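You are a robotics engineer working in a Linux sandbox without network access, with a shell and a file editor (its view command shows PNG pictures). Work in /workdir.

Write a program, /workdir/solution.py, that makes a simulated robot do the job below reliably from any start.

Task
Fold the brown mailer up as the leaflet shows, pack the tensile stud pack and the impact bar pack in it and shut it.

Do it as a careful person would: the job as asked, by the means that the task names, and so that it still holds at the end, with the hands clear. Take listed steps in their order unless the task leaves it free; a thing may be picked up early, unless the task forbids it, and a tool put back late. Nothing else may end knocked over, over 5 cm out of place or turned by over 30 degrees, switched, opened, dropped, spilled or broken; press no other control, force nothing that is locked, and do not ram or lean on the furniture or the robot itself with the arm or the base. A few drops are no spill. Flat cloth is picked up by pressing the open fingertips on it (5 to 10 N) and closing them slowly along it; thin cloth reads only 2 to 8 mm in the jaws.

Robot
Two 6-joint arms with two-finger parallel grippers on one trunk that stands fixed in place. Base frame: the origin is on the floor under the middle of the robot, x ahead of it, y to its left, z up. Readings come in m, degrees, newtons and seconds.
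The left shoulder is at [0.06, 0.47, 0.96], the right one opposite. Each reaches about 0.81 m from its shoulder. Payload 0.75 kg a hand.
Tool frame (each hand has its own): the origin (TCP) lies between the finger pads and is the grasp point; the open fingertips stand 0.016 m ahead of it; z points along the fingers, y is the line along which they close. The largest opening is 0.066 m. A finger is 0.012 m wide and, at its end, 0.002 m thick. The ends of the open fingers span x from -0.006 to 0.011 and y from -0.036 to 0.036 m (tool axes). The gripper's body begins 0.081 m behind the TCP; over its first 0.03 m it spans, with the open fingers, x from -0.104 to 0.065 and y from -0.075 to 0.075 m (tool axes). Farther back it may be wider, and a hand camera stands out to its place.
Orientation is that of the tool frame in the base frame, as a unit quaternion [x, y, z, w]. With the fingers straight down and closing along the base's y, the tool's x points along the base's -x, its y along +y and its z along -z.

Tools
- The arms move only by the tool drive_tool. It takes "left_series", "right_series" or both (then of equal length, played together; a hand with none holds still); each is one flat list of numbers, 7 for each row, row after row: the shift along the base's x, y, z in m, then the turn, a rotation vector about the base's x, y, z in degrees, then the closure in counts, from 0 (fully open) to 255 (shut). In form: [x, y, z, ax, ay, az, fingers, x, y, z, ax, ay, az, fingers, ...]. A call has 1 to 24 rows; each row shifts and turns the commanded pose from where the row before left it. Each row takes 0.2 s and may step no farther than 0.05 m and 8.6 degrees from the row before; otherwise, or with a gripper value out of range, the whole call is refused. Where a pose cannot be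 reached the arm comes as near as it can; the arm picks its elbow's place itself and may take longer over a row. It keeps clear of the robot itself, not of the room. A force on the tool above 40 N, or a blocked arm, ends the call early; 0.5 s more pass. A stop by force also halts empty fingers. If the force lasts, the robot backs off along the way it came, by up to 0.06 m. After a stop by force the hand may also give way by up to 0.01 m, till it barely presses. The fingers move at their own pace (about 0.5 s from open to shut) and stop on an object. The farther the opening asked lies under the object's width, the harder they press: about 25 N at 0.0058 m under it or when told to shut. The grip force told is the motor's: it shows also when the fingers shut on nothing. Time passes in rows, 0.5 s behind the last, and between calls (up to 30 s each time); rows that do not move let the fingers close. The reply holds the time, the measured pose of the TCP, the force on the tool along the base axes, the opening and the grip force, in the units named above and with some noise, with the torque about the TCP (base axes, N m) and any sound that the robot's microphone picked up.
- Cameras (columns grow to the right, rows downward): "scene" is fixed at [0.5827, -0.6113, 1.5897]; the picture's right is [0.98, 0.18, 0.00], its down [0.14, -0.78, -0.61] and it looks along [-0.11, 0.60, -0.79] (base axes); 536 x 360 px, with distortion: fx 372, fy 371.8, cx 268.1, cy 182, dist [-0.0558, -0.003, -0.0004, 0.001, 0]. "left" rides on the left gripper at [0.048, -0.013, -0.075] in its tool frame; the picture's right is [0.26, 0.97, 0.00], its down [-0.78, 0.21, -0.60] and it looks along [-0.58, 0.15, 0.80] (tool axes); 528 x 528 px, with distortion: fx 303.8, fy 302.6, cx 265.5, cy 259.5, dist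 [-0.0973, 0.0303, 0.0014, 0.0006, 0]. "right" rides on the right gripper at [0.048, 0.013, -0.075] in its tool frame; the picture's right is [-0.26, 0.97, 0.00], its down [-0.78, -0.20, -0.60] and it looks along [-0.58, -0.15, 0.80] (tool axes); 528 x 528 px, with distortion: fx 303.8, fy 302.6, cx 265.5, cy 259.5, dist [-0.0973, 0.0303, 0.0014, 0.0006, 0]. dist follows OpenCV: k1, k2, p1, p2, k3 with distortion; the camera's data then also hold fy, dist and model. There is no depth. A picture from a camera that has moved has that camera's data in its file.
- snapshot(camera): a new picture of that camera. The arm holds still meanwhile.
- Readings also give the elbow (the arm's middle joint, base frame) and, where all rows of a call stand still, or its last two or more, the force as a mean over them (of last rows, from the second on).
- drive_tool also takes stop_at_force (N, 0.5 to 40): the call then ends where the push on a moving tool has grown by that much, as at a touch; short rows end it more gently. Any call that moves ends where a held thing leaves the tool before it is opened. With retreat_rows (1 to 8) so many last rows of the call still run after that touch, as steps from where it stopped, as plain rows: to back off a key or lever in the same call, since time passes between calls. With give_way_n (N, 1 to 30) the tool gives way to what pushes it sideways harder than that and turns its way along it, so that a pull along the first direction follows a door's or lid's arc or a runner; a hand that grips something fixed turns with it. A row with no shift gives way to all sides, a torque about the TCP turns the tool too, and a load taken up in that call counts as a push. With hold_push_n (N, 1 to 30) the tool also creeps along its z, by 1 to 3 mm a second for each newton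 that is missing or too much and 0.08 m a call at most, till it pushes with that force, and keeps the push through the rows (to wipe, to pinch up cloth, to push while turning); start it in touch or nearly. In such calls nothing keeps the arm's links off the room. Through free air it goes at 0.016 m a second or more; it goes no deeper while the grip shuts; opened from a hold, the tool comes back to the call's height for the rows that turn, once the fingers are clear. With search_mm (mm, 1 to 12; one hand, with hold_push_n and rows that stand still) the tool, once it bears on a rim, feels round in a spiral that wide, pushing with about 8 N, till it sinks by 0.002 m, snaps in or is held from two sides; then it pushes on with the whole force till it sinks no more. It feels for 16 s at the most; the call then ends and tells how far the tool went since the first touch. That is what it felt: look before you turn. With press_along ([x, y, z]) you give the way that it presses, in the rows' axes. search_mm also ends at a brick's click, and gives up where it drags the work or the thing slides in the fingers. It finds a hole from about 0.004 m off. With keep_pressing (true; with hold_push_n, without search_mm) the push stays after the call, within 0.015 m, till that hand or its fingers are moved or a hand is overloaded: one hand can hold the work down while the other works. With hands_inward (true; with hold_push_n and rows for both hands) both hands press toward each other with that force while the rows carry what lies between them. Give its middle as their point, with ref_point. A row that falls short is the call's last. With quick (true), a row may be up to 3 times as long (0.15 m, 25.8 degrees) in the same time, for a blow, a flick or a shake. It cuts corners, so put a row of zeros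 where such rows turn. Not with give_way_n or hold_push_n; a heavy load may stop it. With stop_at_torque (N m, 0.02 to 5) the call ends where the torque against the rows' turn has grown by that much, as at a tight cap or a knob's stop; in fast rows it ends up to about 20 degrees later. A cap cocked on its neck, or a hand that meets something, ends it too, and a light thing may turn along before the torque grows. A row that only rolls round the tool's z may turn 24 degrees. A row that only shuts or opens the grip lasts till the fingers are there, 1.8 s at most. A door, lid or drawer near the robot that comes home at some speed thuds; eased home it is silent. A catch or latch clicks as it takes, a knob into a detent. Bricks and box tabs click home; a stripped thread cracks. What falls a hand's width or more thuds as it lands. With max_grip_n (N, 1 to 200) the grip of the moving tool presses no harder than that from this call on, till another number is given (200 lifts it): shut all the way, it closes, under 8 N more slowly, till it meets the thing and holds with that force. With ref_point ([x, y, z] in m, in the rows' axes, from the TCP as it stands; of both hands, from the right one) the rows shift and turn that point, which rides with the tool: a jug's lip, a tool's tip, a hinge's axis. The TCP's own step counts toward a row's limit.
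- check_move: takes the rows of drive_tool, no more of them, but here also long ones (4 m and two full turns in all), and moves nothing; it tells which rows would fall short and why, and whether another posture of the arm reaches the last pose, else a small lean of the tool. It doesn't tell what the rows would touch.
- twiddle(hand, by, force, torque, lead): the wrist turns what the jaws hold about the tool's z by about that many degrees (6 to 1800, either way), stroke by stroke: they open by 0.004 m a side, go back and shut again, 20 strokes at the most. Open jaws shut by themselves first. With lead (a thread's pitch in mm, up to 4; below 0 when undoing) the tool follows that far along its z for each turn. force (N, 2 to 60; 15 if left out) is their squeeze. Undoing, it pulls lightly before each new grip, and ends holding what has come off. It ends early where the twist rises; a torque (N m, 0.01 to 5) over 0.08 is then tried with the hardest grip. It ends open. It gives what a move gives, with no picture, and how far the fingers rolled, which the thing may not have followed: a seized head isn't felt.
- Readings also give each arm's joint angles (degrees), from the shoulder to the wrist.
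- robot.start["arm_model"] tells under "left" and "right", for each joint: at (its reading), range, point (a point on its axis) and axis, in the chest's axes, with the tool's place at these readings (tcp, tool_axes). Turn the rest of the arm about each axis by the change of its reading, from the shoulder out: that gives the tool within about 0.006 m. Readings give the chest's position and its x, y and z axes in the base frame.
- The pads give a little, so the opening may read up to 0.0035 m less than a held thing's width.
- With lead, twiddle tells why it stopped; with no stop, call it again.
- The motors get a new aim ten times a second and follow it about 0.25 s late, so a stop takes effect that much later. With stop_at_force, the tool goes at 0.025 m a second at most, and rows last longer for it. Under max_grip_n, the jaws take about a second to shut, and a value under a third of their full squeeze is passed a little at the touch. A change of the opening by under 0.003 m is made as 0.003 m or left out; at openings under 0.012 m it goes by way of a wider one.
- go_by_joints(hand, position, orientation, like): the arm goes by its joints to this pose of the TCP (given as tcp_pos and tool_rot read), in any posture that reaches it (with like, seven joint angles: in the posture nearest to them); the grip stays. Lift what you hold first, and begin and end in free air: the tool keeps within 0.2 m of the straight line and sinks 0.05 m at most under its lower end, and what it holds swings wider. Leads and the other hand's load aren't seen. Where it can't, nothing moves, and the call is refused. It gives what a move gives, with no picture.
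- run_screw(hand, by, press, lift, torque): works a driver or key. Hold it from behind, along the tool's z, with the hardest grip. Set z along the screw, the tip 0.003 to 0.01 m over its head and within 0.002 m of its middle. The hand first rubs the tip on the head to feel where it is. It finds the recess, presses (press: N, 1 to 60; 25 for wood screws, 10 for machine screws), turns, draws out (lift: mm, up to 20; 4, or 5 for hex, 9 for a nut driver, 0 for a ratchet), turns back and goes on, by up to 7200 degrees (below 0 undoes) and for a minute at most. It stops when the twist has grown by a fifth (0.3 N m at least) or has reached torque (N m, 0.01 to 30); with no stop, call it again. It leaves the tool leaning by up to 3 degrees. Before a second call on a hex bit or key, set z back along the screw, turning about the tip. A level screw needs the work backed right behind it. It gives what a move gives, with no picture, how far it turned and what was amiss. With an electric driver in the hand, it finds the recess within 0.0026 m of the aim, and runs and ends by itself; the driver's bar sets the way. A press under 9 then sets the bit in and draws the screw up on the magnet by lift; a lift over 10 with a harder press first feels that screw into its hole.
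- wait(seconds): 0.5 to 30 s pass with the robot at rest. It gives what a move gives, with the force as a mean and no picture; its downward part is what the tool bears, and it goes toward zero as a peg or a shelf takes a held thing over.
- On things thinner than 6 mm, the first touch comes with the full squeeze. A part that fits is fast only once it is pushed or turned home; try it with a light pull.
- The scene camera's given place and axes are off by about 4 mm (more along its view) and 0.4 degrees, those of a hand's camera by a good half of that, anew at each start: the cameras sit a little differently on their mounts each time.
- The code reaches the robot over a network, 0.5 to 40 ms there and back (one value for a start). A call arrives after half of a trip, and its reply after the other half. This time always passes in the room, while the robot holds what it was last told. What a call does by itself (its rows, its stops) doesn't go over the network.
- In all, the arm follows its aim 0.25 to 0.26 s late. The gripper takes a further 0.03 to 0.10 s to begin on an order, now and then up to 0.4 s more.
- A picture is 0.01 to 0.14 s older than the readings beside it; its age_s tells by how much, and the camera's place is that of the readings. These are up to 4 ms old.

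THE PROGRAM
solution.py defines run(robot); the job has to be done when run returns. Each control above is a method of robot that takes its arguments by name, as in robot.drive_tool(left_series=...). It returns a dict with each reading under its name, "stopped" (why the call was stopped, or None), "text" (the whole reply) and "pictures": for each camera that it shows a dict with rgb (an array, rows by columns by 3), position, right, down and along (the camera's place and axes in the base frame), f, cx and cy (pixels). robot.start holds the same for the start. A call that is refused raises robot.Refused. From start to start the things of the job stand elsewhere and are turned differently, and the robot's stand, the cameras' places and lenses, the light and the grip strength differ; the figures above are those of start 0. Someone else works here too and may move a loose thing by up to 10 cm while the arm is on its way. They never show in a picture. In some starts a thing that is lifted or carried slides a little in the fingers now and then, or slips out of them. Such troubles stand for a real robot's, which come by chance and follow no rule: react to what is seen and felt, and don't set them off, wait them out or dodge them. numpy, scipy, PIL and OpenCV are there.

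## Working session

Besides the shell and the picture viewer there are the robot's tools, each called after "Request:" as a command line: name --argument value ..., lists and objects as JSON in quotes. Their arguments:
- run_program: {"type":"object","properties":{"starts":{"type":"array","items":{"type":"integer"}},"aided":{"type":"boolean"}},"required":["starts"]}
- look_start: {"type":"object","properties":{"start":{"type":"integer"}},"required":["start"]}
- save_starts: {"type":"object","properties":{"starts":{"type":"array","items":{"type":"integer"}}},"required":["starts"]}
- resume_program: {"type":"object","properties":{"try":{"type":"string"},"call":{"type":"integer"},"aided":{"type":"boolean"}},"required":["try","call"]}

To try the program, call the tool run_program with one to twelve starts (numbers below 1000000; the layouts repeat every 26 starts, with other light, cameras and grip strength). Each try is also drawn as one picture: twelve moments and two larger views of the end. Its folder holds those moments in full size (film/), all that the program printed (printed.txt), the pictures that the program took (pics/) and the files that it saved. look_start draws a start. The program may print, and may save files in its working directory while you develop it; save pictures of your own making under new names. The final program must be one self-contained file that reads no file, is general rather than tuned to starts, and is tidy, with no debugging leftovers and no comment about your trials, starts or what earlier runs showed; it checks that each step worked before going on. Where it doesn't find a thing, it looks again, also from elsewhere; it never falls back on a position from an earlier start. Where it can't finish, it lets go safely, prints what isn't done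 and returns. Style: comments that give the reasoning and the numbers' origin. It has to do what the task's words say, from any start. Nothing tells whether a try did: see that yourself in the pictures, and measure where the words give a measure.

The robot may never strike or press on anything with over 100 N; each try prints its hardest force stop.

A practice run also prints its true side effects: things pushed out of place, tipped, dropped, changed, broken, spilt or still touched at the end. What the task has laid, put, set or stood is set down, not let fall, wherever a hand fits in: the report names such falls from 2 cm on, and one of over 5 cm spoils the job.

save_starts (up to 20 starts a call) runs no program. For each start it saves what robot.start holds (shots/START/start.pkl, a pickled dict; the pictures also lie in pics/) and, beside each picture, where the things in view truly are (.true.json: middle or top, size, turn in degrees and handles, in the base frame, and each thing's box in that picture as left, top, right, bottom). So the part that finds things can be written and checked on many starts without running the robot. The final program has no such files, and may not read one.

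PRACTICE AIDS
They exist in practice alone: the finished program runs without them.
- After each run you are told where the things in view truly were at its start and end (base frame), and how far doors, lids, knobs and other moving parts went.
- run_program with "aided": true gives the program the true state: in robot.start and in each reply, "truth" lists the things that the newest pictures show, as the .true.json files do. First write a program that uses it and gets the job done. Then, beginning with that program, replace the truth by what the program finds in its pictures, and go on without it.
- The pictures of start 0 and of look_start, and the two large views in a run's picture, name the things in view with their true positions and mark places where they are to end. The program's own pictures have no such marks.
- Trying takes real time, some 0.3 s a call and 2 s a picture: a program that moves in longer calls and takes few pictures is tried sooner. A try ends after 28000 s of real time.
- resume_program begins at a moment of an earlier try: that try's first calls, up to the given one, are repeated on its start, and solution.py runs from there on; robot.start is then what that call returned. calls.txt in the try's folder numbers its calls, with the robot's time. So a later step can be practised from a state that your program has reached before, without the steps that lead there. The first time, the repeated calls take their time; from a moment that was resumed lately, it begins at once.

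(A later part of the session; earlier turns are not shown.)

```bash
cd /workdir && ls && wc -c dev/*.py && cat dev/ops.py
```

```text
__pycache__
b.sh
crop.sh
dev
ed.py
l.sh
last.sh
lg.sh
log.txt
mont.py
old
pics
runs
shots
solution.py
start0
sum.sh
view
 10548 dev/bot.py
  1266 dev/cal1.py
  2357 dev/cal2.py
  1992 dev/cal3.py
  1447 dev/col.py
  2850 dev/dry.py
  1572 dev/e1.py
  1067 dev/e10.py
  1454 dev/e11.py
  1467 dev/e12.py
  1775 dev/e13.py
  2374 dev/e14.py
  1938 dev/e15.py
   752 dev/e16.py
  1278 dev/e17.py
   696 dev/e18.py
   410 dev/e19.py
   818 dev/e2.py
   145 dev/e20.py
  1131 dev/e21.py
  1510 dev/e22.py
   140 dev/e23.py
  1176 dev/e24.py
   385 dev/e25.py
   466 dev/e26.py
   805 dev/e3.py
   457 dev/e30.py
   578 dev/e31.py
  1306 dev/e32.py
   981 dev/e33.py
   277 dev/e34.py
  1302 dev/e35.py
   916 dev/e36.py
   915 dev/e37.py
   774 dev/e38.py
   188 dev/e39.py
  1076 dev/e4.py
   591 dev/e40.py
  1024 dev/e41.py
  1534 dev/e42.py
  1286 dev/e43.py
   509 dev/e44.py
  2140 dev/e45.py
    54 dev/e46.py
  1175 dev/e47.py
  1426 dev/e48.py
   717 dev/e5.py
    44 dev/e50.py
   833 dev/e51.py
   222 dev/e52.py
   159 dev/e53.py
    52 dev/e54.py
    68 dev/e55.py
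    76 dev/e56.py
   165 dev/e57.py
   472 dev/e58.py
  1025 dev/e6.py
  1276 dev/e7.py
  1661 dev/e8.py
  1809 dev/e9.py
  4921 dev/geo.py
   839 dev/handview.py
  1654 dev/id1.py
   561 dev/id2.py
  1254 dev/id3.py
  1703 dev/id4.py
  1752 dev/id5.py
  9784 dev/job.py
  2269 dev/lib0.py
  7302 dev/look.py
   801 dev/maps.py
   951 dev/maps2.py
  2321 dev/maps3.py
  1316 dev/off.py
 27776 dev/ops.py
  3766 dev/outline.py
  9655 dev/packs.py
  4853 dev/plan.py
 10406 dev/plan2.py
 10937 dev/prim.py
   667 dev/res.py
 11284 dev/see.py
  3600 dev/stage.py
   546 dev/util.py
189825 total
V=lambda *a:np.array(a,float); O=np.zeros(3); I4=np.eye(4)
def face(ang,name,u,v,off=THICK/2):
    """point on a panel's outer face, and the direction that folds it; u,v are the flat blank's coordinates"""
    T=panel_poses(I4,ang)[name]; return ap(T,[u,v,-off]),T[:3,2]
def low_corner(R,y):
    C=np.array([(x,y,16.) for x in(0,9.5)]); z=C@R[2]; return C[z<z.min()+.3].mean(0)
SIDES=[(d,f) for d in range(-45,46,9) for f in(1,-1)]; SIDECOST=np.array([(d/30)**2 for d,f in SIDES])
def jaws(p,out,lean,w,face=.5,low=False,**k):
    """jaws along out; face>0: the outer finger's pad, face<0: the inner finger's back"""
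    R=[tilted(out,lean,d,f) for d,f in SIDES]; y=[f*np.sign(face)*(w/2+abs(face)) for d,f in SIDES]
    return At(p,R,w,[low_corner(r,v) if low else (4.5,v,16) for r,v in zip(R,y)],cost=SIDECOST,**k)
def volume(b,h,W): return swept(b.A[h],[(w.T,w.w) for w in W])
def ear_way(b,name,top=152,r=43):
    sx=1 if name[-1]=='R' else -1; sy=1 if name[0]=='b' else -1; f0=b.ang[name]
    def at(t,gap=0,**k):
        ang={name:t}; p,n=face({**b.ang,**ang},name,sx*(94.9+r),sy*(61.5+np.interp(t,(40,100),(20,26))))
        return At(p-n*gap,n=n,ang=ang,f=n*1.4*(gap==0),cost=(over(ANY[:,:,2]@n,.2,1)/.25)**2*(t<75 and gap==0),**k)
    g=14+.3*max(-f0,0); return [at(f0,g,back=60),at(f0,g,back=25),at(f0,g)]+[at(t,touch=(name,)) for t in np.r_[np.linspace(f0+12,top-6,8),top]]
def pinch_way(b,name,G,states,away,back=(65,35),w=36,between=()):
    """the hand rides on a panel through these hinge states; G holds the grasps (point, direction, cost) in the flat blank"""
    R=np.array([frame((*z,0),EZ*f) for p,z,c in G for f in(1,-1)]); P=np.repeat([(*p,0) for p,z,c in G],2,0); C=np.repeat([c for p,z,c in G],2)
    def at(ang,d=O,**k): T=panel_poses(I4,{**b.ang,**ang})[name]; return At(ap(T,P)+d,T[:3,:3]@R,ang=ang,cost=C/len(states),skip=(name,),touch=between,B=ang.get('B'),**k)
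    return [at(states[0],back=d,w=w) for d in(*back,0)]+[at(a,w=0) for a in states]+[at(states[-1],V(*e),back=d,w=14) for d,e in away]
def wing_way(b,k,l0,end=48):
    sx=1 if k=='R' else -1; w0=b.ang['wing'+k]
    G=[((sx*(87+r),120.6+u),(-sx*np.sin(np.radians(g)),-np.cos(np.radians(g))),((g-12)/15)**2+((r-32)/5)**2) for r,u in((28,83),(33,81),(38,79)) for g in range(0,50,5)]
    S=[(l0,w0),((l0-2)/2,w0),(-2,w0),(-2,15),(-2,30),(-1,45),(0,60),(0,75),(2,93),(14,93),(26,92),(38,91),(end,91)]
    return pinch_way(b,'wing'+k,G,[dict(lid=l,wingL=t,wingR=t) for l,t in S],((0,O),(28,O),(32,(sx*35,0,10)),(32,(sx*45,0,60))))
def lid_way(b,x,u,angles,f=3,gap=12):
    def at(t,g=0,**k):
        ang={'lid':t}; p,n=face({**b.ang,**ang},'lid',x,120.6+u); return At(p-n*g,n=n,ang=ang,f=n*f*(g==0),cost=(1+ANY[:,:,2]@-n)*6,**k)
    return [at(angles[0],gap,back=50),at(angles[0],gap)]+[at(t,touch=('lid','tuck')) for t in angles]
def backstop_way(b,x=-5):
    """shut fingers behind the back wall: their flank overhangs its upper edge"""
    R=ANY[ANY[:,2,2]<-np.cos(np.radians(46))]; C=R@(CORNERS-TIP).T; D=R@np.array([(u,v,-1) for u in(-.42,.27) for v in(-.39,.39)]).T; z=40
    y=np.minimum(C[:,1],C[:,1]+D[:,1]*(59-z-C[:,2])/np.maximum(D[:,2],.2)).min(1); p=np.c_[x+0*y,62.9-y,z+0*y]
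    return [At(p+d,R,cost=((y+10)/5)**2,touch=t) for d,t in(((0,14,60),()),((0,12,0),()),((0,-1,0),('back','lid')))]
def tuck_way(b,k,top=92):
    sx=1 if k=='R' else -1; l=b.ang['lid']; t0=b.ang['tuck']
    G=[((sx*67,240.1+r),(-sx*np.cos(np.radians(g)),-np.sin(np.radians(g))),((r-27)/5)**2+(g/20)**2) for r in(23,27,31) for g in range(-15,36,5)]
    return pinch_way(b,'tuck',G,[dict(lid=l,tuck=t) for t in np.linspace(t0,top,7)]+[dict(lid=l,tuck=t) for t in(top-18,top-36)],((0,O),(28,O),(45,(0,0,10)),(45,(0,-10,60))),w=22)
def corner_way(b,sx,d=28,w=42,x=0):
    """open jaws across the lid's front corner: one finger on the tuck, one over the lid"""
    l0,t0=b.ang['lid'],b.ang['tuck']; S=[(a,f) for a in range(0,41,5) for f in(1,-1)]
    def at(l,t,g,off=0,**k):
        ang=dict(lid=l,tuck=t); A={**b.ang,**ang}; p,n=face(A,'tuck',x,240.1+d,1.4+off); q,m=face(A,'lid',x,240.1,1.4+g); h=(p-q)@m; y=(-h*m+np.sqrt(w*w-h*h)*np.cross(EX,m)*-1*-1*np.sign(np.cross(EX,m)[1]))/w
        z=np.cross(EX,y); z*=np.sign(z@m); R=[frame(z-sx*EX*np.tan(np.radians(a)),y*f) for a,f in S]
        pt=[(4.5 if a==0 else 9.5*(r[:,0]@z>0),-f*w/2,16) for r,(a,f) in zip(R,S)]
        return At(p,R,w,pt,ang=ang,cost=[(a/25)**2 for a,f in S],f=(n*np.interp(t-t0,[0,45],[0,4])+m*np.interp(l-l0,[3,15],[0,3]))*(off==0),skip=('lid','tuck'),**k)
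    return [at(l0,t0,10,8,back=50),at(l0,t0,10,8)]+[at(l0+dl,t,g) for dl,t,g in((0,t0+10,8),(2,(t0+100)/2+5,6),(3,100,4),(3,112,2))]+[at(max(l,l0+4),t,0) for l,t in((59,112),(63,112),(67,111),(70,109),(73,107),(74,105))]
def hold_way(b,spots,lean=45,**k):
    tilt=np.degrees(np.arccos(-ANY[:,2,2])); i=tilt<lean+1
    R=np.tile(ANY[i],(len(spots),1,1)); p=np.repeat([(x,y,1.4) for x,y,*_ in spots],i.sum(),0); c=np.concatenate([(tilt[i]/30)**2+sum(s[2:]) for s in spots])
    return [At(p,R,n=-EZ,cost=c,back=z,**k) for z in(70,30,0)]
class Edge:
    """a free edge of the flat blank: its point e, outward direction, the hinge that it turns about, the lift's angle and forces"""
    def __init__(s,e,out,c,axis,top,fn,ft,names,fade=((25,50),(1,.6))): s.insist=names==('front',) and top<45; s.fade=fade; s.e=V(*e,-1.4); s.out=out; s.c=V(*c,-1.4); s.axis=axis; s.top=top; s.fn=fn; s.ft=ft; s.names=names
    def X(s,t,shift=O): return about(s.c+shift,s.axis*t)
LID=('back','lid','tuck','wingL','wingR')
def back_edge(ft=6.2,top=39): return Edge((-112,224.8),hor(109.6),(0,66),EX,top,1.8,ft,LID,((28,39),(1,.9)))
def front_edge(x,top=51): return Edge((x,-120.4),-EY,(0,-61.5),-EX,top,3.4,10,('front',))
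def side_edge(k):
    sx=1 if k=='R' else -1; return Edge((sx*221.7,0),sx*EX,(sx*157.4,0),-sx*EY,51,2.2,9,('outer'+k,'top'+k,'inner'+k))
def pry_way(E):
    J=lambda p,**k:jaws(p,E.out,8,66,1,True,skip=E.names,**k)
    return [J(E.e+E.out*9+EZ*70),J(E.e+E.out*9+EZ*9),J(E.e+E.out*9),J(ap(E.X(E.top),E.e))]
OVER=((139,6),(144,9))
def press_force(t,f,out,down): return unit(arc(O,1-down,t+90,out)-down*EZ)*f
def front_way(b,x,t0):
    c=V(x,-61.5,0); out=-EY; e=arc(c,58.9,t0,out,off=1.4); p=V(x,e[1]-6,max(e[2]-9,2)); J=lambda p,l,w,t,**k:jaws(p,out,l,w,.5,True,ang={'front':t},skip=('front',),**k)
    S=[J(p+EZ*70,14,62,t0),J(p,14,62,t0)]
    for t,l,w,m,d in((t0+5,15,62,9,0),(35,17,60,9,0),(50,20,56,9,0),(65,20,50,10,.2),(80,20,44,11,.5),(95,20,36,12.5,.6),(110,20,28,14,.6),(122,18,20,15,.6),(133,15,14,15.5,.5)):
        t=max(t,t0+5)
        S.append(J(arc(c-EX*max(t-80,0)/7,58.9,t,out,off=1.4)-arc(O,m,max(90-l,t),out),l,w,t,f=arc(O,np.interp(t,[30,110],[3.6,5.2]),max(t,40)+90,out)-arc(O,5*d,t,out)-EX*2*d))
    S+=[J(arc(c-EX*8,44,t,out,off=1.4),14,14,t,f=press_force(t,f,out,.5)) for t,f in OVER]
    for k in S: k.cost=((np.degrees(np.arcsin(-k.R[:,0,2]))-32)/30)**2
    return S
def wing_edge(back,lid):
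    """the far edge of the left wing and its level outward direction"""
    E=back_edge(); return ap(panel_poses(I4,dict(back=back,lid=lid))['wingL'],E.e),unit(E.out*(np.cos(np.radians(back+lid)),1,0))
def heave_way(b0,l0,lean=38):
    def J(t,d,m,off=O,**k):
        e,out=wing_edge(t,l0+d); th=t+l0+d; l=lean-np.interp(th,(55,100),(0,15))
        return jaws(e-arc(O,m,max(90-l,th),out)+off,out,l,66,.5,True,ang=dict(back=t,lid=l0+d),touch=('wingL',),**k)
    e,out=wing_edge(b0,l0); m=min(14,e[2]+.5); top=min(84,94-l0); S=[J(b0,0,m,out*9+EZ*70),J(b0,0,m,out*9),J(b0,0,m,-out*1.5)]
    for t in np.linspace(b0+6,top,8):
        d=min(t-b0,10); th=t+l0+d; S.append(J(t,d,np.interp(th,(15,45,85),(m,max(m-2,9),15)),f=arc(O,d*.15,th+90,EY)))
    return S
def back_way(b,ang):
    x=-35; c=V(x,61.5,0); b0,l0=ang['back'],ang['lid']
    J=lambda p,l,t,d,o=EY,**k:jaws(p,o,l,0,-2,True,ang={'back':t,'lid':l0+d},touch=LID,**k)
    def edge(t,d,off=O,**k):
        e,out=wing_edge(t,l0+d); th=t+l0+d; l=np.interp(th,[30,60,95],[24,26,35]); return J(e-arc(O,17,max(110-l,th),out)+off,l,t,d,out,**k)
    S=[edge(b0,0,EY*10+EZ*70),edge(b0,0,EY*10)]; top=max(78-l0,b0+4)
    for u in(.25,.5,.75,1): t=b0+(top-b0)*u; S.append(edge(t,9*u,f=arc(O,1.5*u,t+l0+100,EY)))
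    for t,l in(((top+88)/2,43),(88,45)):
        d=min(6,102-t-l0); S.append(J(ap(panel_poses(I4,dict(back=t,lid=l0+d))['lid'],(x-30,120.6+(41 if t==88 else 60),-1.4)),l,t,d,f=-EY*2.5))
    S+=[J(arc(c,49,t,EY,off=1.4),l,t,d-l0,f=arc(O,f,t+90,EY)) for t,l,d,f in((92,45,0,4.5),(105,45,0,5),(120,44,-5,6.5),(132,42,-22,9))]
    S+=[J(arc(c,49,t,EY,off=1.4),42,t,104-t-l0,f=press_force(t,f+3,EY,.5)) for t,f in OVER]
    return S+[jaws(c+p,EY,l,0,-2,True,skip=LID) for p,l in(((0,-25,45),42),((0,5,52),45),((-20,30,110),40),((-60,30,190),30))]
HULL=np.array([c[:3]+c[3:]*u for c in BOXES for u in np.ndindex(5,5,5) for u in[np.array(u)/2-1] if (abs(u)==1).sum()>1],np.float32)
def lid_stop(at):
    """how well the hand stops the lid while the back wall goes over"""
    P=HULL@np.swapaxes(at.R,1,2).astype(np.float32)+(at.T[:,None,:3,3]-arc((0,61.5,0),59.1,144,EY)).astype(np.float32); d=np.hypot(P[...,1],P[...,2]); a=np.degrees(np.arctan2(P[...,2],P[...,1])); x=abs(P[...,0])
    wide=np.where((x<np.where(d<120,145,92))&(d<185),a,150).min(1); a=np.where((x<80)&(d<165),a,150); i=a.argmin(1); k=np.arange(len(i)); a=a[k,i]
    return ((a-104)/5)**2+(over(d[k,i],100,999)/10)**2+(over(a-wide,0,3)/2)**2
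class Side:
    """one double side wall as a chain of three hinges"""
    def __init__(s,k): s.k=k; s.sx=1 if k=='R' else -1; s.out=s.sx*EX; s.names=('outer'+k,'top'+k,'inner'+k); s.C=s.out*98.3; s.rolled=dict(zip(s.names,(90.,81.,99.))); s.sprung=dict(zip(s.names,(52.,37.,69.)))
    def at(s,o,t,i,d,off=1.4): return arc(s.C+arc(O,59.1,o,s.out)+arc(O,6.7,o+t,s.out),d,o+t+i,s.out,off=off)
    def tip(s,o,t,i,lean,m): return s.at(o,t,i,57.6)-arc(O,m,max(110-lean,o+t+i),s.out)
    def J(s,p,l,w,face=-2,**k): return jaws(p,s.out,l,w,face,skip=s.names+('fear'+s.k,'bear'+s.k),**k)
    def lift(s,ang):
        o0,t0,i0=[ang[n] for n in s.names]; out=s.out; p=s.tip(o0,t0,i0,35,15); p[2]=max(p[2],1); S=[s.J(p+out*8+EZ*70,35,0),s.J(p+out*8,35,0),s.J(p,35,0,f=-out*1.5)]
        for o,l,m in((12,38,15),(27,42,16),(45,44,18),(60,42,20),(75,38,22),(90,34,24)):
            S.append(s.J(s.tip(o,t0+8,i0+8,l,m),l,0,f=arc(O,1.4,o+t0+i0+106,out)))
        return S
    def roll(s,ang):
        o0,t0,i0=[ang[n] for n in s.names]; out=s.out; p=s.tip(o0,t0,i0,38,38)+arc(O,15,o0+t0+i0-90,out); S=[s.J(p+arc(O,70,62,out),38,0),s.J(p,38,0)]; i=i0+12
        for o,l,w in((o0+8,38,0),((o0+96)/2,36,0),(88,34,10)): o=min(o,max(o0+8,190-t0-i0)); S.append(s.J(s.tip(o,t0+6,i0+6,l,39),l,w,f=arc(O,2,o+t0+i0+125,out)))
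        for t,l,w in((18,32,18),(35,28,26),(55,24,34),(72,20,38)):
            t=min(max(t,t0+6),118-i); S.append(s.J(s.at(92,t,i,18),l,w,f=arc(O,4.5,92+t+i+90+max(60-t,0)/2,out)))
        return S+[s.J(out*x+EZ*z,l,w,-.1,f=-EZ*f) for x,z,l,w,f in((72,46,14,36,4),(69,35,8,36,3),(67,23,3,36,2),(66,10,0,36,1))]
def brace_way(sx,states):
    """open fingers laid across the sloping corners of both ears of one side, for these angles of the front and back wall, heights above them and forces"""
    out=sx*EX; S=[(l,f) for l in(48,54,60) for f in(1,-1)]; R=np.array([frame(-out*np.sin(np.radians(l))-EZ*np.cos(np.radians(l)),EY*f) for l,f in S])
    pt=[(14.3,0,0) if r[2,0]<0 else (-7.2,0,0) for r in R]; N=('fear'+'LR'[sx>0],'bear'+'LR'[sx>0])
    def at(front,back,up,f):
        a,c=[arc(out*94.9+EY*sy*61.5,48.8,t,sy*EY,off=-44) for sy,t in((-1,front),(1,back))]; d=c-a
        return At((a+c)/2+EZ*up,rot(EX*np.degrees(np.arctan2(d[2],d[1])))@R,min(66,np.linalg.norm(d)-16),pt,cost=[(l-54)**2/36 for l,_ in S],skip=N,f=-EZ*f)
    return [at(*s) for s in states]
def brace(b,o,s,goal=87.3):
    walls=lambda:V(b.ang['front'],b.ang['back']); sx=-1 if o.h=='left' else 1; t=walls()
    W=o.plan(brace_way(sx,[(*t,70,0),(*t,9,0),(*t,0,4),(*t,0,10),(goal,goal,0,10)]),'brace',same=True); o.arrive(W[:2]); o.follow(W[2:4],v=12,hold=2); o.names=('front','back','fearL','bearL'); o.say('on',True)
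    for k in range(4):
        s.look(move=False,loose=dict(front=3.,back=3.)); t=walls(); log('   walls',t.round(1),b.true and (b.true['front'],b.true['back']))
        if abs(t-goal).max()<1.5: break
        n=int(abs(t-goal).max()/3)+1; S=[Way(b,a,W[0].i) for a in brace_way(sx,[(*(t+(goal-t)*u),0,10) for u in np.linspace(0,1,n+1)])]; X=inv(S[0].T)@o.a.goal; dw=o.a.width-S[0].w
        o.go(*[(w.T@X,w.f,np.clip(w.w+dw,0,66)) for w in S[1:]],v=12,hold=3,free=False); b.ang.update(front=goal,back=goal); o.say('braced',True)
class Hand:
    def __init__(s,b,h): s.b=b; s.h=h; s.a=b.A[h]; s.names=()
    def T(s,p,R=None): R=s.R if R is None else R; return s.b.B0@pose(R,np.asarray(p,float)-R@s.a.pt)
    @property
    def p(s): return s.b.tip(s.h)
    @property
    def R(s): return (inv(s.b.B0)@s.a.goal)[:3,:3]
    @property
    def aim(s): return ap(inv(s.b.B0)@s.a.goal,s.a.pt)
    @property
    def F(s): return s.b.B0[:3,:3].T@s.a.force
    @property
    def other(s): return Hand(s.b,OTHER[s.h])
    def go(s,*W,**k): return s.b.go(**{s.h:list(W)},**k)
    def to(s,p,f=None,w=None,v=40,free=False,**k): return s.go((s.T(p),f,w),v=v,free=free,**k)
    def say(s,t,snap=False):
        if snap: s.b.snap('scene')
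        s.b.say(t+f' w={s.a.w:.0f}',*s.names,hands=[s.h])
    def plan(s,S,tag='',**k): return plan(s.b,s.h,S,tag,**k)
    def follow(s,W,v=50,w=30,free=False,loaded=True,**k):
        s.a.pt=W[-1].pt; return s.go(*[(x.T,x.f*loaded,x.w) for x in W],v=v,w=w,free=free,**k)
    def arrive(s,W):
        s.a.pt=W[0].pt; travel(s.b,s.h,W[0].T,W[0].w)
        if len(W)>1: s.follow(W[1:],80,free=True); s.b.settle(s.h)
    def trace(s,W,fmax=10,gain=.8,v=40,w=25,tag='',snap=(),x=O):
        """the load that the model lacks is learnt from the joints' deflection"""
        for i,k in enumerate(W):
            t=k.f+x; t=t*min(1,fmax/(np.linalg.norm(t)+1e-9)); s.a.pt=k.pt
            s.go((k.T,t,k.w),v=v,w=w,free=False); x=t-k.f+gain*(s.F-t)
            if tag: s.say(f'{tag}{i}',i in snap)
        return x
    def leave(s,d=None):
        if s.b.holder and s.b.holder[0]==s.h: s.b.holder=None
        d=-70*s.R[:,2] if d is None else V(*d); goal=s.T(s.aim+d)
        s.go((s.T(s.aim),O,None),s.T(s.aim+unit(d)*15),goal,v=80)
    def home(s): home(s.b,s.h)
    def look(s,**k): look(s.b,[s.h],**k)
    def hold(s,spots,avoid,f=16,extra=(),cost=None,**k):
        S=hold_way(s.b,spots,**k); o=s.other.a
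        if cost: S[-1].cost=S[-1].cost+cost(S[-1])
        s.press(s.plan(S,'hold',avoid=np.vstack([avoid,swept(o,[(o.goal,o.width)])]),extra=extra,same=True),f)
    def press(s,W,f):
        f*=s.b.ease**.5; s.arrive(W[:2]); glance(s.b,OTHER[s.h]); p=W[-1].p; s.to(p+EZ*6,free=True,v=60); s.b.settle(s.h); s.to(p,v=25); s.to(p,f=-EZ*f,hold=1); s.b.holder=(s.h,f); s.say('hold')
    def dwell(s,t=20): s.b.take(s.b.r.wait(seconds=t))
    def pry(s,W,E):
        """friction lift: open jaws, the outer finger's pad on the edge"""
        E=copy.copy(E); E.ft*=s.b.ease; s.arrive(W[:2]); out=E.out; s.to(E.e+out*9-EZ,f=-EZ*4,v=15,hold=1); s.say('landed')
        if s.p[2]<-4.6: s.to(E.e+out*9+EZ,f=O,v=20); s.to(E.e+out*1.5+EZ,v=20,hold=1); s.to(E.e+out*1.5-EZ,f=-EZ*3,v=15,hold=1); s.say('again')
        s.to(E.e*[1,1,0]+EZ*s.p[2]-out*1.5,f=-out*E.ft-EZ*3,v=15,hold=1)
        for _ in range(3):
            if -s.F@out>E.ft*.6: break
            s.to(s.p-out*2,v=15,hold=1)
        s.say('push'); p=s.p; s.go(*[(s.T(p+EZ*z),-out*E.ft+EZ*f,None) for z,f in((0,-2),(0,-1),(0,0),(.4,.4),(.8,.8))],hold=1,free=False); s.say('eased'); p=s.p*[1,1,0]+p*EZ; X=lambda t:E.X(t,p-E.e)
        s.go(*[(s.T(ap(X(t),p)),X(t)[:3,:3]@(-out*E.ft*np.interp(t,*E.fade)+EZ*E.fn*min(1,t/14)),None) for t in np.linspace(E.top/13,E.top,6)],v=45,free=False); s.say('pry')
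        short=np.degrees(np.linalg.norm(s.aim-s.p)/np.linalg.norm((E.e-E.c)@np.cross(np.eye(3),E.axis)))
        if E.insist and short>4: t=E.top+short; s.go((s.T(ap(X(t),p)),X(t)[:3,:3]@(-out*E.ft*np.interp(t,*E.fade)+EZ*E.fn*1.2),None),v=45,free=False); s.say('more')
        s.go(*[(s.T(ap(X(t),p+out*d)),O,None) for d,t in((3,E.top-5),(12,E.top*.6))],v=25,free=False); s.leave((0,0,60))
    def overfold(s,W,name,c,out,r,goal,f):
        """pushes a wall over in steps, each aimed from where the fingertip has got to, and lets the crease set"""
        def angle(): d=s.p-c; return np.degrees(np.arctan2(d[2],d@out))-.7
        t=angle(); force=lambda t,f:press_force(t,f,out,np.interp(t,(108,135),(0,.45)))
        for k in range(20):
            s.say(f'over {t:.1f} f {f:.0f}')
            if t>goal-2.5: break
            u=min(t+(10 if t<125 else 6),goal); k=min(W,key=lambda k:abs(k.ang[name]-u)); s.a.pt=k.pt; s.go((s.T(arc(c,r,u+.7,out),k.R),force(u,f),k.w),v=25,hold=1,free=False); t0,t=t,angle()
            if f>=21 and t<t0+1: break
            f=min(21,f+np.clip((u-t)*.5,.5,4))
        s.to(s.p,f=force(t,f*.85)); s.dwell(25); s.say(f'held {angle():.1f}')
def pinch(b,h,force=14): b.grip(h,255,6,max_grip_n=force); b.A[h].pinching=True
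def release(b,h,w=14): b.grip(h,cnt(w),3,max_grip_n=200); b.A[h].pinching=False
def until(done,op,tries):
    for _ in range(tries):
        if done(): return
        op()
    need(done())
def heave(b,s):
    W=s.plan(heave_way(b.ang['back'],b.ang['lid']),'heave'); s.arrive(W[:2]); ease=0.
    for i,k in enumerate(W[2:]):
        th=k.ang['back']+k.ang['lid']; radial=arc(O,1,th,EY); s.a.pt=k.pt; s.go((s.T(k.p+radial*ease*np.interp(th,(60,90),(1,0)),k.R),k.f,k.w),v=50,free=False); s.say(f'heave {th:.0f} {ease:.1f}')
        ease+=max((s.p-s.aim)@radial-1.5,0)*.8
    b.ang['back']=36; s.follow(W[-2:-7:-1],v=70,loaded=False); s.leave((0,12,60)); s.look(back=(0,60),lid=(-6,50))
def raise_back(b):
    s=Hand(b,'left'); s.names=('back','lid','bearL'); E=back_edge(); lifted=lambda:wing_edge(b.ang['back'],b.ang['lid'])[0][2]>6
    P=s.plan(pry_way(E),'pry',avoid=(),same=True); H=s.plan(heave_way(6,0),'heave',avoid=()); W=s.plan(back_way(b,dict(back=38,lid=0)),'back',avoid=())
    s.other.hold([(-20+dx,y,abs(dx)/30+(y+40)/25) for dx in(0,30,60) for y in(-48,-32,-16)],volume(b,s.h,P+H+W[:-4]),20,cost=lid_stop,lean=54)
    forces=iter((4,4.7,5.4,6.2))
    def pry(): s.pry(P,back_edge(6.2,20)); s.say('first',True); s.pry(P,back_edge(next(forces))); b.ang.update(back=5,lid=-1); s.look(back=(0,12,1),lid=(-4,20,1))
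    until(lifted,pry,4); b.mark('pried'); until(lambda:b.ang['back']>18,lambda:heave(b,s),2); W=s.plan(back_way(b,b.ang),'back')
    s.arrive(W[:2]); s.follow(W[2:6],v=60); s.say('up'); s.follow(W[6:8],v=70); s.say('in'); s.follow(W[8:10],v=70); s.say('wall'); s.follow(W[10:11],v=30); s.overfold(W[10:-4],'back',V(W[-5].p[0],61.5,0),EY,49,146,5)
    b.ang.update(back=83,lid=-12); s.follow(W[-4:-2],v=60); s.follow(W[-2:],v=100,free=True); s.other.leave(); look(b,back=(0,100),lid=(-40,70),bearL=(-20,4),bearR=(-20,4))
def front_plans(b,ways,offsets,ys,same,extra=()):
    """the best of these ways for the right hand, together with a holder as nearly in line with it as there is room"""
    options=[]
    for x,S in ways:
        W=plan(b,'right',S,avoid=(),same=same,strict=False); c=b.last
        if options and c>min(o[0] for o in options): continue
        H=plan(b,'left',hold_way(b,[(x-dx,y,(dx/35)**2) for dx in offsets for y in ys if abs(x-dx)<90]),avoid=volume(b,'right',W),same=True,strict=False,extra=extra); options.append((c+b.last,x,W,H))
    return min(options,key=lambda o:o[0])
def front_pry(b):
    y={x:ap(inv(b.mat)@b.B0,(x,-120,0))[1] for x in(75,40,-40,-75)}
    ways=[(x,pry_way(front_edge(x))) for x in y]
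    for x,S in ways: S[0].cost=S[0].cost*(1 if y[x]<-216 else 8)+25*(y[x]>=-216)
    return front_plans(b,ways,(0,20,40),(-20,10,40),True)
def front_sweep(b,t0): return front_plans(b,[(x,front_way(b,x,t0)) for x in(78,55,32)],(25,42,60,80),(12,28),False,[card(b.B0,{**b.ang,'front':t},('front','fearL')) for t in(60,78,96,114,132,150)])
def loosen_front(b):
    s=Hand(b,'right'); s.names=('front','fearR'); o=s.other; top=51 if plate_gap(pose_row(b.B0),'front')[0]>5 else 36
    c,x,P,H=front_pry(b); log('front pry',round(c),x,H[-1].p.round(),'mat y',ap(inv(b.mat)@b.B0,[x,-120,0])[1].round(),top); need(c<100); o.press(H,20)
    def pry(): s.pry(P,front_edge(x,top)); b.ang['front']=top*.4; s.look(front=(0,30,1))
    until(lambda:b.ang['front']>7,pry,3); o.leave(); look(b)
def raise_front(b):
    s=Hand(b,'right'); s.names=('front','fearR'); o=s.other
    c,x,W,H=front_sweep(b,b.ang['front']); log('front sweep',round(c),x,H[-1].p.round()); need(c<150); o.press(H,22)
    s.arrive(W[:2]); s.follow(W[2:7]); s.say('up'); s.follow(W[7:-2],v=35); s.follow(W[-2:-1],v=25); s.overfold(W[-4:],'front',V(x-8,-61.5,0),-EY,44,145,8)
    b.ang['front']=85; s.follow(W[-3:-9:-1],loaded=False); s.leave((0,-10,70)); o.leave(); look(b,front=(10,104),fearL=(-24,4),fearR=(-24,4))
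def fold_ears(b,k):
    s=Hand(b,'right' if k=='R' else 'left'); sx=1 if k=='R' else -1; N=[n for n in('bear'+k,'fear'+k) if b.ang[n]<75]; W=[]; a0=dict(b.ang)
    for n in N: W+=s.plan(ear_way(b,n),n,avoid=()); b.ang[n]=90
    b.ang=a0; s.other.hold([(-sx*x,0,(x-30)/30) for x in(30,50,70)],volume(b,s.h,W),12)
    for n in N:
        wall=PANELS[n]['parent']; s.names=(n,wall); W=s.plan(ear_way(b,n),n); s.arrive(W[:3]); s.follow(W[3:-3],v=60); s.trace(W[-3:],fmax=4,tag=n); s.dwell()
        b.ang[n]=88; s.follow(W[-2:-7:-1],v=70,loaded=False); s.leave(); ranges={wall:(60,94),n:(-20,110,3)}
        if n==N[-1]: s.other.leave(); look(b,**ranges)
        else: s.look(**ranges)
def roll_side(b,k):
    s=Hand(b,'right' if k=='R' else 'left'); D=Side(k); o=s.other; out=D.out; s.names=D.names+('front','back'); E=side_edge(k); outer,top,inner=D.names; first=not b.latched
    if not first or b.ang[outer]<28:
        P=s.plan(pry_way(E),'pry',same=True,avoid=()); W=s.plan(D.lift(dict(zip(D.names,(0,2,16)))),'lift',avoid=())
        if not first: W+=s.plan(D.roll(dict(zip(D.names,(42,3,18)))),'roll',avoid=())
        o.hold([(-D.sx*x,0,x/30) for x in(0,25,50,65)],volume(b,s.h,P+W),18)
    def pry(): s.pry(P,E); b.ang.update({top:2,inner:14}); s.look(**{inner:(-2,34)})
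    def lift():
        W=s.plan(D.lift(b.ang),'lift'); s.arrive(W[:2]); s.follow(W[2:],v=50); s.say('lift'); b.ang[outer]=42; s.follow(W[-2:-6:-1],loaded=False,v=60); s.leave((30*D.sx,0,60)); s.look(focus=('front','back')*first,**{outer:(0,60),inner:(0,40)})
    until(lambda:D.at(*[b.ang[n] for n in D.names],57.6)[2]>8,pry,5); until(lambda:b.ang[outer]>=28,lift,2)
    if first:
        if b.holder: o.leave()
        brace(b,o,s)
    W=s.plan(D.roll(b.ang),'roll'); s.arrive(W[:2]); s.follow(W[2:-5],v=35,w=15); s.say('top'); s.follow(W[-5:],v=25,w=15); s.say('down')
    b.ang.update(D.rolled); s.a.pt=TIP; s.to(out*85+EZ*11,f=O,w=32,v=20); squeeze_side(b,s,D)
def squeeze_side(b,s,D):
    o=s.other; b.holder=None; o.to(o.p+EZ*3,f=O,v=20); b.grip(s.h,cnt(4.5),3); s.say('shut'); low=s.aim*[1,1,0]+EZ*5
    s.to(s.aim-EZ*3,f=-EZ*7,v=20); b.grip(s.h,cnt(15),2); s.say('loose'); s.to(low,f=-EZ*2,v=20); b.grip(s.h,cnt(7),3); s.say('again'); b.grip(s.h,cnt(15),2); s.to(low+EZ*4,f=O,w=44); s.say('open')
    s.leave((0,0,75)); o.leave((0,0,40)); look(b,slack=18,either=(D.rolled,D.sprung),back=(70,94),front=(70,94))
def latch_side(b,k):
    s=Hand(b,'right' if k=='R' else 'left'); D=Side(k); s.names=D.names+('front','back'); heard=lambda:b.clicks>=2*len(b.latched)+2
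    if b.ang[D.names[0]]<80: roll_side(b,k)
    else:
        W=s.plan([D.J(D.out*95+EZ*z,0,38,0.) for z in(95,60,13)],'squeeze',same=True,avoid=()); s.other.hold([(-D.sx*x,0,x/30) for x in(0,25,50,65)],volume(b,s.h,W),6); s.arrive(W); squeeze_side(b,s,D)
    need(b.ang[D.names[0]]>80)
    for y,f in((0,12),(-30,15),(30,15)):
        if heard(): break
        R=ANY[ANY[:,2,2]<-.85]; p=D.out*94+EY*y+EZ*60.5; W=s.plan([At(p,R,n=-EZ,back=z,cost=(1+R[:,2,2])*60+R[:,1,0]**2*2,touch=NAMES[1:]*(z==0)) for z in(45,8,0)],'strip',same=True)
        s.arrive(W[:2]); s.follow(W[2:],v=15); s.to(W[2].p,f=-EZ*f,hold=3); s.say('press'); s.leave((0,0,30))
    b.presses+=1
    if heard() or b.presses>2: b.latched.add(k); b.clicks=2*len(b.latched); b.presses=0; b.ang.update({'fear'+k:90.,'bear'+k:90.})
    look(b,either=(D.rolled,)+(D.sprung,)*(k not in b.latched),back=(70,94),front=(70,94),lid=(-40,10))
def shift(b,target,n=13):
    B=b.B0; H={h:Hand(b,h) for h in HANDS}; k=int(max(np.linalg.norm(ap(target,(x,0,0))-ap(B,(x,0,0))) for x in(-128,128))/25)+1
    Bs=[interp(B,target,u) for u in np.linspace(0,1,k+1)]; W={}; avoid=()
    for h,sx in(('left',-1),('right',1)):
        spots=[(sx*x,y,abs(x-128)/30+abs(y)/40) for x in(30,70,128,185) for y in(-30,0,30)]; at=lambda X,i:hold_way(b,spots,B=X)[i]
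        W[h]=plan(b,h,[at(B,0),at(B,2),at(Bs[k//2],2),at(target,2),at(target,0)],'shift',avoid=avoid,same=True); avoid=swept(b.A[h],[(w.T,0) for w in W[h][:2]])
    G={}; P={}
    for h,s in H.items():
        s.arrive(W[h][:1]); h=='left' and glance(b,'right'); P[h]=p=W[h][1].p; s.to(p+EZ*6,free=True,v=70); b.settle(h); s.to(p,v=25); s.to(p,f=(0,0,-n),hold=1); G[h]=inv(B)@s.T((*p[:2],s.p[2]))
    x={h:np.zeros(3) for h in H}
    for X0,X in zip(Bs,Bs[1:]):
        W={}
        for h,s in H.items():
            d=B[:3,:3].T@(ap(X,P[h])-ap(X0,P[h])); f=.35*n*d/max(np.linalg.norm(d),4)+x[h]-EZ*n
            W[h]=[(interp(X0,X,.15)@G[h],f,None),(X@G[h],f,None)]
        b.go(**W,v=40,free=False)
        for h,s in H.items(): x[h]=np.clip(x[h]+.5*(s.F-B[:3,:3].T@s.a.f)*[1,1,0],-2,2)
    b.say('shift')
    for h,s in H.items(): s.a.qd=s.a.q.copy()
    b.go(**{h:[(s.a.goal,(0,0,-n),None),(s.a.goal,(0,0,0),None),s.a.goal@pose(p=[0,0,-15]),s.a.goal@pose(p=[0,0,-70])] for h,s in H.items()},v=80)
    b.B0=target; look(b,slack=30); D=inv(target)@b.B0; log('shifted',D[:2,3],rv(D[:3,:3])[2])
def move_way(b,target):
    """the mailer is taken by its front wall once that stands, else by its lid"""
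    states=[dict(B=pose(p=EZ*z)@interp(b.B0,target,u)) for u,z in((0,0),(0,2.5),(.33,2.5),(.67,2.5),(1,2.5),(1,0))]; away=((0,O),(35,O),(70,O))
    if b.ang['front']>65: return pinch_way(b,'front',[((x,-99),(np.sin(np.radians(g)),np.cos(np.radians(g))),(g/30)**2+abs(x)/60) for x in(-55,-28,28,55) for g in range(-50,51,10)],states,away)
    return pinch_way(b,'lid',[((sx*60,226),(-sx*np.sin(np.radians(g)),-np.cos(np.radians(g))),(g/40)**2) for sx in(-1,1) for g in range(-20,81,10)],states,away,(100,60),between=('tuck','wingL','wingR'))
def plan_move(b,target):
    options=[]
    for u in(1,.66,.4):
        for h in HANDS: X=interp(b.B0,target,u); W=plan(b,h,move_way(b,X),same=True,strict=False,avoid=()); options.append((b.last+40*(1-u),h,W,X,b.low))
        if min(o[0] for o in options)<25: break
    return min(options,key=lambda o:o[0])
def move_box(b,target):
    c,h,W,X,low=plan_move(b,target); log('move',h,round(c),low,X[:2,3].round(),round(yaw_of(X))); need(c<150); s=Hand(b,h); travel(b,OTHER[h],PARK[OTHER[h]])
    s.arrive(W[:2]); glance(b,h); s.follow(W[2:3],80,free=True); b.settle(h); pinch(b,h); s.say('pinched'); s.follow(W[3:9],v=70,w=20,free=True,hold=1); b.B0=X; s.say('moved')
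    release(b,h); s.follow(W[10:],v=80,free=True); look(b,slack=20); D=inv(X)@b.B0; log('moved',D[:2,3],rv(D[:3,:3])[2])
def surroundings(b,mat,board):
    b.mat=mat; b.board=board
    b.things={'leaflet':(mat@pose(rot([-25,0,0]),[0,216,0])@pose(p=[0,50,148]),V(300,50,150)),'board':(board,V(75,100,13))}
def need(c):
    if not c: raise Stop()
def where():
    import traceback; return [l.strip().split(', ',1)[-1] for l in traceback.format_exc().split('\n') if ', line' in l or 'Error' in l][1:]
def run(robot):
    try: main(robot)
    except Exception: log('STOPPED',*where())
```

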